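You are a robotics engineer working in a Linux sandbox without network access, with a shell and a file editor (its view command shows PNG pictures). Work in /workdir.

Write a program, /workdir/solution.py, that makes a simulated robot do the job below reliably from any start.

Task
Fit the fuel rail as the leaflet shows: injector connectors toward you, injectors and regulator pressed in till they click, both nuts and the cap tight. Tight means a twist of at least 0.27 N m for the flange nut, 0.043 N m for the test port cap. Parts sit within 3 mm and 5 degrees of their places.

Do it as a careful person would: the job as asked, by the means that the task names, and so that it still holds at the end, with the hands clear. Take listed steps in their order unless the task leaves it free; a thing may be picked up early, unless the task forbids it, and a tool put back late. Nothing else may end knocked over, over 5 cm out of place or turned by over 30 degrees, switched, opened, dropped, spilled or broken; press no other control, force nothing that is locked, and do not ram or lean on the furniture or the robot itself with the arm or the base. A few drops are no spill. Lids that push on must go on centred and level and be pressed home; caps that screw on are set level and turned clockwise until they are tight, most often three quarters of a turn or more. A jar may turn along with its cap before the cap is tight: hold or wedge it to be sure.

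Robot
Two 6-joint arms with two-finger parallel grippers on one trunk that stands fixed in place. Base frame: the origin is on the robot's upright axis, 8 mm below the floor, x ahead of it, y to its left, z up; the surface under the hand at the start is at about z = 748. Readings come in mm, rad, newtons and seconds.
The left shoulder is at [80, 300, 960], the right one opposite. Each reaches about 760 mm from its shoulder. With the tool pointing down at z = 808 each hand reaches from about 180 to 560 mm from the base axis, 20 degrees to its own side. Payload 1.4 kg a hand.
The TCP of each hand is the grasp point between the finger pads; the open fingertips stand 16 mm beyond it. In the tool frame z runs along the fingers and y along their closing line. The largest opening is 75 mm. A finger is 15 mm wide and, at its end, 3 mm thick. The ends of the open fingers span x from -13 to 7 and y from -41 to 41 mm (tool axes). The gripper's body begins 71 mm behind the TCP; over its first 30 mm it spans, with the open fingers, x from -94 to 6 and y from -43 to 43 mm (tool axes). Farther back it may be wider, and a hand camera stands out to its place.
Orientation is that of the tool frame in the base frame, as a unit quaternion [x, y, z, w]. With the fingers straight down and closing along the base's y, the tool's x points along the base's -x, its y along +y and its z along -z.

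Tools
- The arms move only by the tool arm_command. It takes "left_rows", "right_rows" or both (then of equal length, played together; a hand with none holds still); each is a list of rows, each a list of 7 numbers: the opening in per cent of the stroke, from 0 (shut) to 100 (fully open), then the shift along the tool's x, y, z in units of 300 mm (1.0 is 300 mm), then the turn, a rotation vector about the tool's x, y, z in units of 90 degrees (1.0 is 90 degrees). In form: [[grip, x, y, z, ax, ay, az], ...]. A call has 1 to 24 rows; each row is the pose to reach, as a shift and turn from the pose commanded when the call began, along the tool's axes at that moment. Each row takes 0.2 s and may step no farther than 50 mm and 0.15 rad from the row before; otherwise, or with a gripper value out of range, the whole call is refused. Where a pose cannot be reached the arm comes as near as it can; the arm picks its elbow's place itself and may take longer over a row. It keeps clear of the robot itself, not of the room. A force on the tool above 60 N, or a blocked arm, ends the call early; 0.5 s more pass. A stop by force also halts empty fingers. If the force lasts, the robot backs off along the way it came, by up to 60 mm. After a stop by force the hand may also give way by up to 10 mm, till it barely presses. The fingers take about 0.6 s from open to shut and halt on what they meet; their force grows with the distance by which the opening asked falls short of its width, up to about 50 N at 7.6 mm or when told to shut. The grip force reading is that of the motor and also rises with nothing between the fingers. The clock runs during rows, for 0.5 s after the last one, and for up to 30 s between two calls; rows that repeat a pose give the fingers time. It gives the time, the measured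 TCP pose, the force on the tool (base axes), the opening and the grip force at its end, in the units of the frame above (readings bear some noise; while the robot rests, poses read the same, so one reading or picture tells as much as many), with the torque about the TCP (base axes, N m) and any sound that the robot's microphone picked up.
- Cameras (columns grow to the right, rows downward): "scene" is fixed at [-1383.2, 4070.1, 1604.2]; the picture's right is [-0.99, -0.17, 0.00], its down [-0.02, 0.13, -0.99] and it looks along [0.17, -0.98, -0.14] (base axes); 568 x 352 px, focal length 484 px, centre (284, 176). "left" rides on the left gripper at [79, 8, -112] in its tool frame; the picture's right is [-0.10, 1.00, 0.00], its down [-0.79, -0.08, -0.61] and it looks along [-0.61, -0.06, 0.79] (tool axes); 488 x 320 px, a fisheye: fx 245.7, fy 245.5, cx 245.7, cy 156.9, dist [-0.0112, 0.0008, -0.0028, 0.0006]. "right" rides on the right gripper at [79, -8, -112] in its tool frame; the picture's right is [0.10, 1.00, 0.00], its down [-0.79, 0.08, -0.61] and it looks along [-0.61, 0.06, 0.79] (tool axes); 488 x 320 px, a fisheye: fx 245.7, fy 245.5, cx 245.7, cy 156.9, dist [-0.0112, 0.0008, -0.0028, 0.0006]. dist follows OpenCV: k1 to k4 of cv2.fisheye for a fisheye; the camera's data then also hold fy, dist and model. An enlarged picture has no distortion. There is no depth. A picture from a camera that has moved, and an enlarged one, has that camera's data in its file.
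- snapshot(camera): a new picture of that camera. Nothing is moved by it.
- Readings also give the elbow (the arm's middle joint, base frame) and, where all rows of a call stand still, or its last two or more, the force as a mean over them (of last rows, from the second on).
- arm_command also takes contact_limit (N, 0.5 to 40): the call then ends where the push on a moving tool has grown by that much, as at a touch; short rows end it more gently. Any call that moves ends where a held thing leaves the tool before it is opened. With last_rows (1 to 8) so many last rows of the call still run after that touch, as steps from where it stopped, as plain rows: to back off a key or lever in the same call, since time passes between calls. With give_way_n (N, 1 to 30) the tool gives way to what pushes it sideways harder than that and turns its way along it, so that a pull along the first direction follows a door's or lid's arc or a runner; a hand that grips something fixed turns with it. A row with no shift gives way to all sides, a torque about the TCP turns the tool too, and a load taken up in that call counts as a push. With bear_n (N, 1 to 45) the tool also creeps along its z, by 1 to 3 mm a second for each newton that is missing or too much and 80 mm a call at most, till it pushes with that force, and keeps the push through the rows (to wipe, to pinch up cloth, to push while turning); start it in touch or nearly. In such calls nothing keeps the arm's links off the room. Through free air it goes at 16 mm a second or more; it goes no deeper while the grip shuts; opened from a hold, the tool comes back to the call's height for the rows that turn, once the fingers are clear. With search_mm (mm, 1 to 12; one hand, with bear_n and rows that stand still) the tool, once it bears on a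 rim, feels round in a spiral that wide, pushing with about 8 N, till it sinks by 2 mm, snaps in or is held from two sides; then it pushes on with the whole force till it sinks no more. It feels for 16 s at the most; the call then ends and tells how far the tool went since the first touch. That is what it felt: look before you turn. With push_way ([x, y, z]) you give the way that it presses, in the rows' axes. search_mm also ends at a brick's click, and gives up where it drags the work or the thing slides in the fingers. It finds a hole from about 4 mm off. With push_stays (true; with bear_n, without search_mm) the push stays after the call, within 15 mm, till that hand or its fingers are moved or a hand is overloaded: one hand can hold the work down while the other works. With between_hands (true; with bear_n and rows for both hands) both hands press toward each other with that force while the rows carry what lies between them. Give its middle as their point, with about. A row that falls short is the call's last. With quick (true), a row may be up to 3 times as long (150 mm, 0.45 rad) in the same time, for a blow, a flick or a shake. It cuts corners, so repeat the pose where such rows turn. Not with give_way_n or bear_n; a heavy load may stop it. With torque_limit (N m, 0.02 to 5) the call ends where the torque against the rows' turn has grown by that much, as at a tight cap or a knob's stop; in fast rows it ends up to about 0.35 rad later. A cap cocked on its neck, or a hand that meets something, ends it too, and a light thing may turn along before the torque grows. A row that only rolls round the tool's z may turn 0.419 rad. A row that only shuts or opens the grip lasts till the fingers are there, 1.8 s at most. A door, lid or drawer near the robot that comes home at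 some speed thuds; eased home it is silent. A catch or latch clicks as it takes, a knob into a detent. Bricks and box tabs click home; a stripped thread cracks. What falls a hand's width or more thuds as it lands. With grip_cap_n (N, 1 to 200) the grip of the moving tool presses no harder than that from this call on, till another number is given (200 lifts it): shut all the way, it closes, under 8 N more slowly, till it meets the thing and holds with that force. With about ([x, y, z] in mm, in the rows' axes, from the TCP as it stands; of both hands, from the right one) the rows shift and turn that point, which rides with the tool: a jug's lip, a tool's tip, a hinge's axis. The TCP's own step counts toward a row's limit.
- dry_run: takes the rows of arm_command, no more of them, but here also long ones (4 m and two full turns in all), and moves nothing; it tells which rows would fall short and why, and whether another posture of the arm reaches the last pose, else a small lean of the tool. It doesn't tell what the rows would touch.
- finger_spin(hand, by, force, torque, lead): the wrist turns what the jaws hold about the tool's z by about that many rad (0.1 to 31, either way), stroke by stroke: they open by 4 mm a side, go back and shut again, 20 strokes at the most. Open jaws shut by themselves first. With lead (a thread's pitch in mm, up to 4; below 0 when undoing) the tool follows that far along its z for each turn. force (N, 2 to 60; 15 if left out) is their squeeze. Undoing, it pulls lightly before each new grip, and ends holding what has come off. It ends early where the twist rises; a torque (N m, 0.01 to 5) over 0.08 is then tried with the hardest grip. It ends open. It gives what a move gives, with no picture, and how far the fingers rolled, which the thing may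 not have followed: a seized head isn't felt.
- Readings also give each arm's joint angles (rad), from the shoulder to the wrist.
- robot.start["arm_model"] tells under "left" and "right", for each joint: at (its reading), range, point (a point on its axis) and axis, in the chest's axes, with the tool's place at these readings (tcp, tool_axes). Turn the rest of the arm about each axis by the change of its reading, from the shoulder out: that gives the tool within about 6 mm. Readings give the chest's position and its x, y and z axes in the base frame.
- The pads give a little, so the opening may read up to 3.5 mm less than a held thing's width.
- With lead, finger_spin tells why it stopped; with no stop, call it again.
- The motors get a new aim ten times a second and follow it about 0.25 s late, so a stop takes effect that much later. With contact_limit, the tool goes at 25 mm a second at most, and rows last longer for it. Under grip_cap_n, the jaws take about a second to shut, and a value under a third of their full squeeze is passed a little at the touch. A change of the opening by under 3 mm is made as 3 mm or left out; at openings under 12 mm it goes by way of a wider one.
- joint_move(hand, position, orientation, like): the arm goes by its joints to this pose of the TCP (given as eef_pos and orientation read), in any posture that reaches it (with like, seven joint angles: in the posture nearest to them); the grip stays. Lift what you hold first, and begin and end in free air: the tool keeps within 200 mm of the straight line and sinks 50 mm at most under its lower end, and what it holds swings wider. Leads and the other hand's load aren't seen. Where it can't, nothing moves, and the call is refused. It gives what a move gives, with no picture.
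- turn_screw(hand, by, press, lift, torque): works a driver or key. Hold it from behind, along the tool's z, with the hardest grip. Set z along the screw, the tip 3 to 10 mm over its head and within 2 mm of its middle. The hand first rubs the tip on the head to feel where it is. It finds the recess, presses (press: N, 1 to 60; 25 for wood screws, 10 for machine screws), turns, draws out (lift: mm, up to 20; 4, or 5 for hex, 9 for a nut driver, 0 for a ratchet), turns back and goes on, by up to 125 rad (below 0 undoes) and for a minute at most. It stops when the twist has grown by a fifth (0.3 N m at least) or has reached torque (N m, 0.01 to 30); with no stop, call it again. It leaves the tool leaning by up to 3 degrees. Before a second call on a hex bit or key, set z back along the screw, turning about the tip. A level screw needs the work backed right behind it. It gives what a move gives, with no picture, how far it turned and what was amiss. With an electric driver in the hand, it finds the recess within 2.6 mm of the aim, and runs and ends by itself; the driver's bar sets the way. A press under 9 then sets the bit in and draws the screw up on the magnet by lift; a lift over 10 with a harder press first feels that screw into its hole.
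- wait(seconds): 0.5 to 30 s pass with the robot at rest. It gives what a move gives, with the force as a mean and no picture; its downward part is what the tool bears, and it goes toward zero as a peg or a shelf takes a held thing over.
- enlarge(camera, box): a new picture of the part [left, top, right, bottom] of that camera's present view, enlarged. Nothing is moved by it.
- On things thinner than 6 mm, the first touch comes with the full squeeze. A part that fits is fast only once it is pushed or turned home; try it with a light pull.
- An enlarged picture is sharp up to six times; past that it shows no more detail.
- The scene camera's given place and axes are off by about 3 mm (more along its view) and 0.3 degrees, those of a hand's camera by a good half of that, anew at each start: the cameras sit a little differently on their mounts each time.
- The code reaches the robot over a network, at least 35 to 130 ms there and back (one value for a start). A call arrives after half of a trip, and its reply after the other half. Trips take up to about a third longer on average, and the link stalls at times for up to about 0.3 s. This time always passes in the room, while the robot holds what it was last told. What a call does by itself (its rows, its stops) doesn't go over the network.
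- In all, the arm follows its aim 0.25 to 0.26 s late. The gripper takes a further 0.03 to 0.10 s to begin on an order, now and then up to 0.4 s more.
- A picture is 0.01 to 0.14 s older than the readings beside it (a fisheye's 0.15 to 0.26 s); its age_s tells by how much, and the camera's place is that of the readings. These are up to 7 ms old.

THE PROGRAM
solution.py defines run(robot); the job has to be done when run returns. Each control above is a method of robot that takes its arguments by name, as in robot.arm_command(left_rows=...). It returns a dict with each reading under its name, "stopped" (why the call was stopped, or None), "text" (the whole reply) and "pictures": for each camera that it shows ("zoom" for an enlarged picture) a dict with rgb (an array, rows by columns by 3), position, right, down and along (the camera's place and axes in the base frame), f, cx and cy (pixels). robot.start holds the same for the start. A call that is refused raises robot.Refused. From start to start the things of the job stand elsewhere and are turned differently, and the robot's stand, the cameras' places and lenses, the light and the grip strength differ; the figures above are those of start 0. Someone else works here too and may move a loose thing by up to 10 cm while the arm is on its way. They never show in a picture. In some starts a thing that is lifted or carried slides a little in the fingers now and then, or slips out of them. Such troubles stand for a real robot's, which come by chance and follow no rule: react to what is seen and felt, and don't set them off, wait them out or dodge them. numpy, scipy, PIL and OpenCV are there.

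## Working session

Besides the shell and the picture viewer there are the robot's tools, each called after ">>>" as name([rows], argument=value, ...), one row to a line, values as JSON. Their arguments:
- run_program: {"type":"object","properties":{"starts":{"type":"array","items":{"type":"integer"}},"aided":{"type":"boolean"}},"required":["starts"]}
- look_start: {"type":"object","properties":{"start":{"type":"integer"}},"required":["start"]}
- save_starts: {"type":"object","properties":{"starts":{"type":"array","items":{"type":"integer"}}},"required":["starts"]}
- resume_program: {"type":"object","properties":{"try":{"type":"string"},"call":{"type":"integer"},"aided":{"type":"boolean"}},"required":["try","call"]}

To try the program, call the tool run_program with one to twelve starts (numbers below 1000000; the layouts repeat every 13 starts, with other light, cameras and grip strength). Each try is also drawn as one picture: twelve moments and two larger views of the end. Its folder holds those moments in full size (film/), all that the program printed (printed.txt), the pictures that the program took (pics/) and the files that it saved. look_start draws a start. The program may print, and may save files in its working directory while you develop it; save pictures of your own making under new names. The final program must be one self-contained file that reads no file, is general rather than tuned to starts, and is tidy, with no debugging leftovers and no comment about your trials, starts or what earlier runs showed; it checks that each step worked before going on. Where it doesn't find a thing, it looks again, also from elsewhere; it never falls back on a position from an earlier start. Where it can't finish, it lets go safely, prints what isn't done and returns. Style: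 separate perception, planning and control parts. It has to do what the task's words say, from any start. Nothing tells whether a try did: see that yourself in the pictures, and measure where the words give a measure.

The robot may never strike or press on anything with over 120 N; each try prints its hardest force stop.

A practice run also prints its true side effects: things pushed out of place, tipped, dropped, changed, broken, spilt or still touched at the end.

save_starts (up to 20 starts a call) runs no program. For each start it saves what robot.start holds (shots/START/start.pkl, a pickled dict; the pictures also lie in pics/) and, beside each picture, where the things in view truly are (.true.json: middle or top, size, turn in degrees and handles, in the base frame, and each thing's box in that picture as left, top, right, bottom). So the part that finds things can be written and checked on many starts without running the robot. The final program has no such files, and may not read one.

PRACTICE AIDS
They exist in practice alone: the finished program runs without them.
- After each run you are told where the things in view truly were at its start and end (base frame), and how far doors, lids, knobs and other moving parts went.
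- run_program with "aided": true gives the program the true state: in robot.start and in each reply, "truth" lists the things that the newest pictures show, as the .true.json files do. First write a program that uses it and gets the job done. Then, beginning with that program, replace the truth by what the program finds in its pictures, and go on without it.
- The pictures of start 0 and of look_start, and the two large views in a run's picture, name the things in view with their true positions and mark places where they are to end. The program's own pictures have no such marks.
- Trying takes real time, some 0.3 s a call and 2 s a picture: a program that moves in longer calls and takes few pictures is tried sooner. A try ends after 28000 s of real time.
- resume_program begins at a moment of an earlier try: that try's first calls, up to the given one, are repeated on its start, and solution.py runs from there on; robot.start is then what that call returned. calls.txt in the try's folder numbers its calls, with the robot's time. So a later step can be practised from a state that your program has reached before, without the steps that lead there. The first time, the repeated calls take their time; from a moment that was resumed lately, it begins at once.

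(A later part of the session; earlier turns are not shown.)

```bash
cd /workdir && cat src/f_search.py dev/ms.py dev/vt.py dev/ed.py dev/feas.py dev/par.sh
```

```text
TABLE_LOW, TABLE_HIGH = np.array([180.0, -790.0]), np.array([940.0, 790.0])


class PlanView:
    """The pictures' edges as seen from straight above, sharp for what lies at one height."""

    STEP, PADDED = 2.0, (900, 500)

    def __init__(self, pictures, z):
        self.places = level_grid(TABLE_LOW, TABLE_HIGH, self.STEP, z)
        self.size = tuple(((TABLE_HIGH - TABLE_LOW) // self.STEP + 1).astype(int)[::-1])
        total, weights = np.zeros(self.size + (4,), np.float32), np.zeros(self.size, np.float32)
        for picture in pictures:
            pixels, sight = picture.project(self.places), picture.eye - self.places
            weight = picture.shows(pixels) * np.clip(sight[:, 2] * 300 ** 2 / length(sight) ** 3, 0, 1) ** 2
            weight = cv2.erode(weight.reshape(self.size).astype(np.float32), np.ones((3, 3)))
            image = picture.sample(picture.smooth(0.7), pixels).reshape(self.size + (3,))
            total += edge_directions(image) * weight[..., None]
            weights += weight
        self.field = spread_edges(total / (weights[..., None] + 0.02), 1.5)
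        self.spectrum = fft.rfft2(self.field, self.PADDED, axes=(0, 1))

    def matches(self, thing, height, yaws, allowed, count):
        """The thing at the places and yaws at which its level edges of that height match best."""
        edges = thing.shape.edges
        edges = edges[(np.abs(edges[:, 2] - height) < 1) & (np.abs(edges[:, 5]) < 0.01) & (edges[:, 8] == 0)]
        best, best_yaw = np.zeros(len(self.places)), np.zeros(len(self.places))
        for yaw in yaws:
            points, run = (part @ rot(2, yaw).T for part in (edges[:, :3] * thing.scale, edges[:, 3:6]))
            template = np.zeros(self.PADDED + (4,), np.float32)
            column, row = np.rint(-points[:, :2] / self.STEP).astype(int).T
            np.add.at(template, (row, column), edge_pattern(run) / len(edges))
            scores = fft.irfft2(np.einsum('ijk,ijk->ij', self.spectrum, fft.rfft2(template, axes=(0, 1))))
            scores = scores[:self.size[0], :self.size[1]].ravel()
            best_yaw[scores > best] = yaw
            best = np.maximum(best, scores)
        rows = np.argsort(-best)[:40000]
        rows = rows[allowed(self.places[rows])]
        return [thing.at(pose(self.places[i] - height * thing.scale * Z, rot(2, best_yaw[i])))
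                for i in rows[summits(self.places[rows], best[rows], 12, count)]]


def in_the_way(thing, eye, target, radius=60.0):
    """Whether the thing comes near enough to the line of sight to hide something at the target."""
    return thing.distance(np.linspace(eye, target, 12), 2 * radius).min() < radius


def best_views(pictures, points, others, count):
    """The pictures that show most of the points, from near and from above."""
    merits = []
    for picture in pictures:
        sight = picture.eye - points.mean(axis=0)
        merits.append(picture.sees(points, others, 3).mean() * (0.3 + unit(sight)[2]) / length(sight))
    return [pictures[i] for i in np.argsort(merits)[::-1][:count] if merits[i] > 0]


def upright_doubt(shift, yaw_deg):
    """Covariance of the pose of a thing that stands on a known surface."""
    return spread((shift, shift, 0.7), (0.2, 0.2, yaw_deg))


def load_of(block):
    """The small parts at their spots on a block."""
    spots = {'seal block': [('seal', spot) for spot in SEAL_SPOTS],
             'parts block': [('spacer', spot) for spot in SPACER_SPOTS] + [('nut', spot) for spot in NUT_SPOTS]
             + [('cap', CAP_SPOT)]}.get(block.kind, [])
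    return [make(kind, pose(block.point(spot), axes_of(block.frame)), block.scale) for kind, spot in spots]


def find_standing(kind, pictures, manifold, others):
    """Searches the table for one of the big things; None if it isn't seen."""
    height, colour, rise, least = {
        'seal block': (SEAL_BLOCK_TOP, None, 0, 0.45), 'parts block': (PARTS_BLOCK_TOP, None, 0, 0.45),
        'rail': (BAR_TOP, 'blue', -6, 0.4), 'driver': (STAND_TOP, 'orange', 75, 0.25), 'leaflet': (0, None, 0, 0.3)}[kind]
    leaflet = kind == 'leaflet'

    def allowed(places):
        local = manifold.local(places)
        behind = (local[:, 0] > PLATE[1][0] + 30) & (np.abs(local[:, 1]) < 350)
        free = np.all([thing.distance(places) > 5 for thing in others], axis=0)
        if colour:
            tint = tint_share(pictures, places + rise * manifold.scale * Z, others, colour)
            free &= tint >= 0.4 * tint.max()
        return free & (behind | (not leaflet))

    plan = PlanView(pictures, manifold.place[2] + height * manifold.scale)
    starts = plan.matches(make(kind, np.eye(4), 0.93 if leaflet else manifold.scale), height,
                          (np.arange(-45, 46, 2) if leaflet else np.arange(0, 360, 3)) * DEG, allowed, 5)
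    if leaflet:
        starts = [make(kind, start.frame, scale) for start in starts for scale in (0.88, 0.93, 0.98)]
    else:
        starts += [start.at(start.frame @ pose(axes=rot(2, np.pi))) for start in starts]
    found = []
    for start in starts:
        views = best_views(pictures, start.point(start.shape.edges[::40, :3]), others, 6)
        if views:
            fit = fit_edges(start, views, upright_doubt(10, 3), others, blurs=(3, 2, 1, 0.8))
            parts = [fit_edges(part, views, upright_doubt(2, 20), blurs=(1.5, 0.8)).match for part in load_of(fit.thing)]
            found.append((min(1, fit.count / 200) * np.mean([fit.match] * (len(parts) + 1) + parts), fit.thing))
    dbg(kind, np.array([f[0] for f in found]))  #dev
    score, thing = max(found, key=lambda pair: pair[0], default=(0, None))
    return thing if score > least else None


def seen_share(pictures, places, others, evidence):
    """The mean of evidence(picture, pixels, distances) over the pictures that show each place."""
    total, count = np.zeros(len(places)), np.zeros(len(places))
    for picture in pictures:
        distances = length(places - picture.eye)
        rows = np.flatnonzero(picture.shows(picture.project(places)) & (distances < 600))
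        rows = rows[picture.sees(places[rows], others, hand=False)]
        weight = np.minimum(330 / distances[rows], 1) ** 2
        total[rows] += weight * evidence(picture, picture.project(places[rows]), distances[rows])
        count[rows] += weight
    return total / (count + 0.7)


def tint_share(pictures, places, others, colour):
    return seen_share(pictures, places, others, lambda picture, pixels, _: picture.sample(
        cv2.GaussianBlur(picture.tint(colour), (0, 0), 3), pixels))


def green_spots(pictures, table, others, count):
    """Places above the table that look green in all pictures, the clearest first."""
    places = []
    for picture in pictures:
        _, _, sizes, middles = cv2.connectedComponentsWithStats((picture.tint('green') > 0.5).astype(np.uint8))
        rays = picture.rays(middles[1:][sizes[1:, 4] > 5])
        rays = rays[rays[:, 2] < -0.2]
        places += [picture.eye + rays * (table + z - picture.eye[2]) / rays[:, 2:] for z in range(8, 130, 3)]
    places = np.vstack(places)
    places = places[((places[:, :2] > TABLE_LOW) & (places[:, :2] < TABLE_HIGH)).all(axis=1)]
    places = places[np.all([thing.distance(places) > 3 for thing in others], axis=0)]
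    scores = tint_share(pictures, places, others, 'green')
    dbg('green', scores[summits(places, scores, 30, count)])  #dev
    return places[summits(places, scores - 0.2, 30, count)]


def round_spots(pictures, places, radius, colour, others, count):
    """The places at which a ball of that colour shows best in all pictures."""
    angles = np.arange(16) * np.pi / 8
    ring = np.column_stack([np.cos(angles), np.sin(angles)])
    pattern = np.column_stack([np.cos(2 * angles), np.sin(2 * angles)]) / len(ring)

    def outline(picture, pixels, distances):
        rim = pixels[:, None] + (radius * picture.focal[0] / distances)[:, None, None] * ring
        tint = picture.sample(picture.tint(colour), (rim + pixels[:, None]) / 2).mean(axis=1)
        return tint * np.maximum(dot(picture.sample(picture.edge_field(1.5)[..., :2], rim), pattern), 0).sum(axis=1)

    places = places[np.all([thing.distance(places) > 0.7 * radius for thing in others], axis=0)]
    scores = seen_share(pictures, places, others, outline)
    dbg('round', scores[summits(places, scores, 1.5 * radius, count)])  #dev
    return places[summits(places, scores, 1.5 * radius, count)]


def attitudes(tilts_deg, turns, rolls=1):
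    """Rotations that tip a thing by the tilts toward evenly spaced sides, rolled about its own axis."""
    return np.array([rot(2, 2 * np.pi * turn / count) @ rot(1, tilt) @ rot(2, 2 * np.pi * roll / rolls)
                     for tilt in np.array(tilts_deg) * DEG for count in [max(1, round(turns * np.sin(tilt)))]
                     for turn in range(count) for roll in range(rolls)])


def settle(starts, pictures, others, merit=lambda fit: fit.match):
    """The best of the edge fits from several starts, with its merit."""
    per_mm = np.mean([picture.focal[0] / length(starts[0].place - picture.eye) for picture in pictures])
    others = [thing for thing in others if any(in_the_way(thing, picture.eye, starts[0].middle) for picture in pictures)]

    def ranked(things, blurs=(3, 2, 1.5, 1, 0.6, 0.4, 0.3)):
        fits = [fit_edges(thing, pictures, spread_at(spread(4, 12), thing.place - thing.middle), others,
                          np.maximum(per_mm * np.array(blurs), 0.8), slack=2.5) for thing in things]
        return sorted(((fit, merit(fit) * min(1, fit.count / 50)) for fit in fits), key=lambda pair: -pair[1])

    best = ranked([fit.thing for fit, _ in ranked(starts, (3, 2, 1.5))[:4]])[0][0].thing
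    steps = np.random.default_rng(0).normal(size=(6, 6)) * [2, 2, 2, 0.15, 0.15, 0.15]
    return ranked([best] + [best.at(shifted(turned_about(best.frame, best.middle, rotation(step[3:])), step[:3]))
                            for step in steps])[0]


def green_pixels(picture, spot, others):
    """Some of the green pixels round a spot that belong to none of the others."""
    pixels = 4 * np.argwhere(picture.tint('green')[::4, ::4] > 0.7)[:, ::-1]
    pixels = pixels[length(np.cross(picture.rays(pixels), spot - picture.eye)) < 35]
    for thing in others:
        if thing.kind == 'injector':
            pixels = pixels[length(np.cross(picture.rays(pixels), thing.point(INJECTOR_CORE[2]) - picture.eye)) > 22]
    return pixels[::len(pixels) // 40 + 1]


def pose_injector(spot, pictures, scale, others):
    """The injector whose green part is at the spot, from its colours and then its edges."""
    depths = [picture.depth(others) for picture in pictures]
    greens = [green_pixels(picture, spot, others) for picture in pictures]
    floor = others[0].place[2]

    def colours(frames):
        spine = placed(frames, ring_points(0, range(3, 78, 6), 1) * scale)
        gaps = np.minimum(others[0].distance(spine.reshape(-1, 3), 5).reshape(len(frames), -1), spine[..., 2] - floor)
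        total = np.minimum(gaps - 2, 0).sum(axis=-1) / 20
        for picture, green in zip(pictures, greens):
            pixels = picture.project(placed(frames, INJECTOR_CORE * scale))
            misses = length(pixels[:, None] - green[:, None]).min(axis=-1) * length(spot - picture.eye) / picture.focal[0]
            total -= np.clip((misses / scale - 12) / 5, 0, 1).sum(axis=-1) / (len(green) + 1) / len(pictures)
        for colour, points, weight in (('green', INJECTOR_GREEN, 0.6), ('red', INJECTOR_RED, 0.3),
                                       ('dark', INJECTOR_DARK, 0.3)):
            points = placed(frames, points * scale)
            for picture, depth in zip(pictures, depths):
                pixels = picture.project(points)
                hidden = ~picture.inside(pixels) | (picture.sample(depth, pixels / 4) < length(points - picture.eye) - 2)
                hidden |= (colour != 'green') & (picture.sample(picture.tint('green'), pixels) > 0.5)
                tint = np.where(hidden, 0.4, picture.sample(picture.tint(colour), pixels))
                total += weight * tint.mean(axis=-1) / len(pictures)
        return total

    def unlike(frames, scores, apart, count):
        marks = (axes_of(frames) @ [[0, -0.7], [0, 0], [1, 0]]).reshape(-1, 6)
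        return frames[summits(marks, scores + 9, apart, count)]

    middle = pose(-INJECTOR_GREEN.mean(axis=0) * scale)
    frames = pose(spot, attitudes(np.arange(0, 181, 15), 24, 12))
    frames = unlike(frames, colours(frames @ middle), 0.5, 70)
    random = np.random.default_rng(0)
    for size in (1.5, 1.2, 1, 0.8, 0.6, 0.4, 0.3):
        steps = random.normal(size=(40 * len(frames), 6)) * size * [2.5, 2.5, 2.5, 0.1, 0.1, 0.1]
        steps[:len(frames)] = 0
        trials = nudged(np.tile(frames, (40, 1, 1)), steps)
        scores = colours(trials @ middle).reshape(40, -1)
        frames = trials.reshape(40, -1, 4, 4)[scores.argmax(axis=0), np.arange(len(frames))]
    starts = [make('injector', frame @ middle, scale) for frame in unlike(frames, scores.max(axis=0), 0.4, 12)]
    return settle(starts, pictures, others, lambda fit: (2 * fit.match + colours(fit.thing.frame[None])[0]) / 3)


def pose_round(kind, spot, pictures, scale, others):
    """The turned part whose middle is near the spot, however it lies."""
    ticks = np.arange(-6, 7, 3.0)
    shifts = np.stack(np.meshgrid(ticks, ticks, ticks), axis=-1).reshape(-1, 3)
    starts = []
    for axes in attitudes((0, 75, 90, 105, 180) if kind == 'regulator' else (0, 90, 180), 20):
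        guess = make(kind, pose(spot, axes) @ pose(-SHAPES[kind].middle * scale), scale)
        scores = sweep(guess, pictures, guess.place + shifts, 2, tile=1e4, samples=40)
        starts.append((scores.max(), guess.at(shifted(guess.frame, shifts[scores.argmax()]))))
    starts.sort(key=lambda start: -start[0])
    return settle([start for _, start in starts[:6]], pictures, others)


def measure(thing, picture, focus, doubt, others, trust=0.1):
    """Fits a thing to a close picture.

    doubt is the covariance of its pose at the point focus; trust is what the picture counts
    against it, given that the errors of neighbouring edges go together.
    """
    per_mm = picture.focal[0] / length(focus - picture.eye)
    others = [other for other in others if in_the_way(other, picture.eye, focus, 45)]
    span = 2.5 * np.sqrt(np.diag(doubt)[:3].max())
    doubt = spread_at(doubt, thing.place - focus)
    blurs = np.maximum(per_mm * np.array([1.0, 0.7, 0.45, 0.3, 0.2, 0.15]), 1)
    fits = [fit_edges(start, [picture], doubt * np.sqrt(trust), others, blurs[:4], thing.frame)
            for start in [thing] + slide_onto_edges(thing, picture, span, others, keep=3)]
    fits = [fit_edges(fit.thing, [picture], doubt * trust, others, blurs[3:], thing.frame) for fit in fits]
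    strays = [difference(fit.thing.frame, thing.frame) for fit in fits]
    merits = [fit.match * min(1, fit.count / 40) - 0.008 * stray @ np.linalg.solve(doubt, stray)
              for fit, stray in zip(fits, strays)]
    return fits[int(np.argmax(merits))]
"""ms.py RUN cols scale [from to] : overlays of measure notes"""
exec(open('/workdir/dev/vt.py').read())
R=Run(sys.argv[1]); lo,hi=(int(sys.argv[4]),int(sys.argv[5])) if len(sys.argv)>5 else (0,10**9)
sel=[int(x) for x in sys.argv[4].split(',')] if len(sys.argv)==5 else None
ims=[];lab=[];sc=float(sys.argv[3])
for e in R.log:
    c=e['call']
    if e['name'] in('snapshot','enlarge') and lo<=c<=hi and (sel is None or c in sel):
        im=cv2.resize(R.rgb(c),None,fx=sc,fy=sc,interpolation=cv2.INTER_AREA)
        im=(255*(im/255.)**float(os.environ.get('G',.7))).astype(np.uint8); L=str(c)
        for n in R.tagged('measure'):
            if n['picture'].call==c and not os.environ.get('RAW'):
                L+=' %s %.2f'%(n['fit'].kind[:4],n['match'])
                for u,v in EdgeTrace(n['picture'],n['fit'],n['others'],7/sc).pixels: cv2.circle(im,(int(((u+.5)*sc-.5)*16),int(((v+.5)*sc-.5)*16)),12,(255,0,0) if n['fit'].kind!='manifold' else (0,80,255),-1,cv2.LINE_AA,4)
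        ims.append(im); lab.append(L)
sheet(ims,int(sys.argv[2]),1,lab,flip=True)
import pickle,glob,sys,os,time
for f in sorted(glob.glob('/workdir/src/[a-z]_*.py')): exec(compile(open(f).read(),f,'exec'))
exec(open('/workdir/dev/mounts.py').read())
np.set_printoptions(precision=2,suppress=True,linewidth=170)
def loadlog(n): return pickle.load(open(glob.glob(f'/workdir/runs/{n}*/log.pkl')[0],'rb'))
def sheet(ims,cols,sc=1,labels=None,name='a',flip=False):
    out=[]
    for k,im in enumerate(ims):
        im=im[...,::-1] if im.ndim==3 else np.dstack([im]*3)
        if flip: im=im[::-1,::-1]
        im=cv2.resize(np.ascontiguousarray(im),None,fx=sc,fy=sc,interpolation=cv2.INTER_AREA if sc<1 else cv2.INTER_CUBIC)
        if labels is not None: cv2.putText(im,str(labels[k]),(3,14),0,.5,(0,255,255),1)
        out.append(im)
    H=max(i.shape[0] for i in out); W=max(i.shape[1] for i in out); rows=-(-len(out)//cols); M=np.zeros((rows*H,cols*W,3),np.uint8)
    for k,i in enumerate(out): M[k//cols*H:k//cols*H+i.shape[0],k%cols*W:k%cols*W+i.shape[1]]=i
    cv2.imwrite(f'/workdir/pics/{name}.png',M)
def readcam(d): return pose(d['position'],Rotation.from_matrix(np.stack([d['right'],d['down'],d['along']],1)).as_matrix())
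def readtool(st,side): return pose(st[side+'_eef_pos'],Rotation.from_quat(st[side+'_orientation']).as_matrix())
def overlay(pic,things,others=(),sc=1.5,pitch=5,handmask=False):
    im=cv2.resize(pic.rgb,None,fx=sc,fy=sc,interpolation=cv2.INTER_CUBIC)
    for t in things:
        tr=EdgeTrace(pic,t,[o for o in (*things,*others) if o is not t],pitch)
        for u,v in tr.pixels: cv2.circle(im,(int(((u+.5)*sc-.5)*16),int(((v+.5)*sc-.5)*16)),12,(255,0,0),-1,cv2.LINE_AA,4)
    if handmask:
        g=np.stack(np.meshgrid(np.arange(im.shape[1]),np.arange(im.shape[0])),-1).reshape(-1,2)
        m=np.isfinite(pic.hand.first_hit(pic.eye,pic.rays((g+.5)/sc-.5))).reshape(im.shape[:2]).astype(np.uint8)
        im[m!=cv2.erode(m,np.ones((2,2)))]=(0,255,0)
    return im

def run(robot): pass
_p0=print
exec(open('/workdir/dev/wrap.py').read())
print=_p0
def dbg(*a): print(*a)
def checkpoint(*a): pass
class Run:
    def __init__(s,n):
        s.dir=glob.glob(f'/workdir/runs/{n}'+('' if n.endswith('/') else '*'))[0]; s.log,N=pickle.load(open(s.dir+'/log.pkl','rb')); s.notes=[loads(b) for b in N]; s.by={e['call']:e for e in s.log}
    def rgb(s,call):
        F=sorted(glob.glob(s.dir+'/pics/*.png'),key=lambda f:int(os.path.basename(f).split('_')[0])); C=[e['call'] for e in s.log if e['name'] in('snapshot','enlarge')]
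        return cv2.imread(F[C.index(call)-len(C)])[...,::-1].copy()
    def fill(s,p):
        if getattr(p,'call',None) is not None: p.rgb=s.rgb(p.call)
        return p
    def tagged(s,tag): return [n for n in s.notes if n['tag']==tag]
    def state(s,c=None):
        C=sorted(int(re.findall(r'state_(\d+)',f)[0]) for f in glob.glob(s.dir+'/state_*'))
        return loads(open(f'{s.dir}/state_{C[-1] if c is None else c}.pkl','rb').read())
    def truth(s,upto=10**9):
        T=[]
        for e in s.log:
            if e['call']>upto: break
            for t in e['reply'].get('truth') or []:
                T=[u for u in T if not(u['name']==t['name'] and length(np.subtract(u['centre'],t['centre']))<8)]+[t]
        return T
def survey(n):
    R=Run(('020' if n<2 else '021')+f'_start{n}/'); S=R.state()
    P=[R.fill(p) for p in S.pictures()]
    return R,S,P
def crop(p,c,half=45,out=120):
    u=p.project(np.array(c,float)); h=half*p.focal[0]/length(c-p.eye)
    A=np.array([[out/2/h,0,out/2-u[0]*out/2/h],[0,out/2/h,out/2-u[1]*out/2/h]])
    return cv2.warpAffine(p.rgb,A,(out,out),flags=cv2.INTER_CUBIC)
NAMES={'injector seal':'seal','fuel rail':'rail','rail spacer':'spacer','green injector':'injector','flange nut':'nut','pressure regulator':'regulator','test port cap':'cap','injector block':'seal block','rail parts block':'parts block','leaflet':'leaflet','nut driver stand':'driver'}
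def allpics(R,S,upto=10**9):
    out=[]; last={}
    for e in R.log:
        if 'left_joint angles' in e['reply']: last=e['reply']
        if e['name']=='snapshot' and e['call']<=upto:
            arm=S.arms[e['kw']['camera']]; arm.column=None; arm._read(last); d=dict(e['reply']['pictures'][arm.side]); d['rgb']=R.rgb(e['call']); out.append(arm.blank_picture(d))
    return out
import re
def sub(f,a,b,n=1):
    f='/workdir/'+f; s=open(f).read(); assert a in s,(f,a); open(f,'w').write(s.replace(a,b,n))
def between(f,a,b,new):
    f='/workdir/'+f; s=open(f).read(); i=s.index(a); j=s.index(b,i+1) if b else len(s); open(f,'w').write(s[:i]+new+s[j:])
exec(open('/workdir/dev/vt.py').read())
def desc(part,hops):
    o=[]; f=part.frame
    for h in hops:
        a,b=f@h.take_grip,h.goal@h.put_grip; f=h.goal
        ti=lambda T:'%d/%d'%(angle_between(axis_of(T),-Z)/DEG,np.arcsin(abs(T[2,1]))/DEG)
        o.append(f"{h.side[0].upper()}"+(f"w{h.width/part.scale:.0f}" if part.kind in('injector','regulator') else '')+f"({ti(a)}>{ti(b)})"+('' if h.final else ('up' if h.goal[2,2]>.9 else 'ly')+'%d,%d'%tuple(h.goal[:2,3])))
    return ' '.join(o)
def study(n):
    S=loads(open(f'/workdir/dev/world{n}.pkl','rb').read()); W=S.world; M=W.manifold; models={k:a.model for k,a in S.arms.items()}; t=time.time()
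    at=lambda *p:pose(M.point(p),axes_of(M.frame))
    far=lambda f:-min(length((place_of(f)-m.kinematics.base)[:2]) for m in models.values())
    for kind,seats in (('seal',[at(0,y,66.1) for y in BOSS_Y]),('injector',[at(0,y,57.7) for y in BOSS_Y]),('spacer',[at(STUD_X,y,POST_TOP) for y in STUD_Y]),('rail',[at(0,0,122)]),('nut',[at(STUD_X,y,150) for y in STUD_Y]),('cap',[at(0,PORT_Y,165)]),('regulator',[at(0,SOCKET_Y,157)])):
        parts=sorted(W.of_kind(kind),key=lambda p:p.place[0]); out=[]
        for seat,part in zip(sorted(seats,key=far),parts):
            if kind in os.environ.get('K',kind):
                c,h=Relay(W,models,part,[seat@pose(axes=rot(2,k*15*DEG)) for k in range(4 if kind=='nut' else 1)]).plan()
                if c>1.8: out.append(f'{c:.1f} '+desc(part,h)+('' if h else str(part.middle.astype(int))))
            part.frame=seat
        if out: print(n,kind,' | '.join(out))
    print(n,'%.0fs'%(time.time()-t))
for n in sys.argv[1:]:
    if int(n)<12: study(n)
export OMP_NUM_THREADS=1 OPENBLAS_NUM_THREADS=1
(python3 $1 0 1 2 3 4 5 6 > /tmp/a.txt 2>&1 & python3 $1 7 8 9 10 11 12 > /tmp/b.txt 2>&1; wait); cat /tmp/a.txt /tmp/b.txt
```

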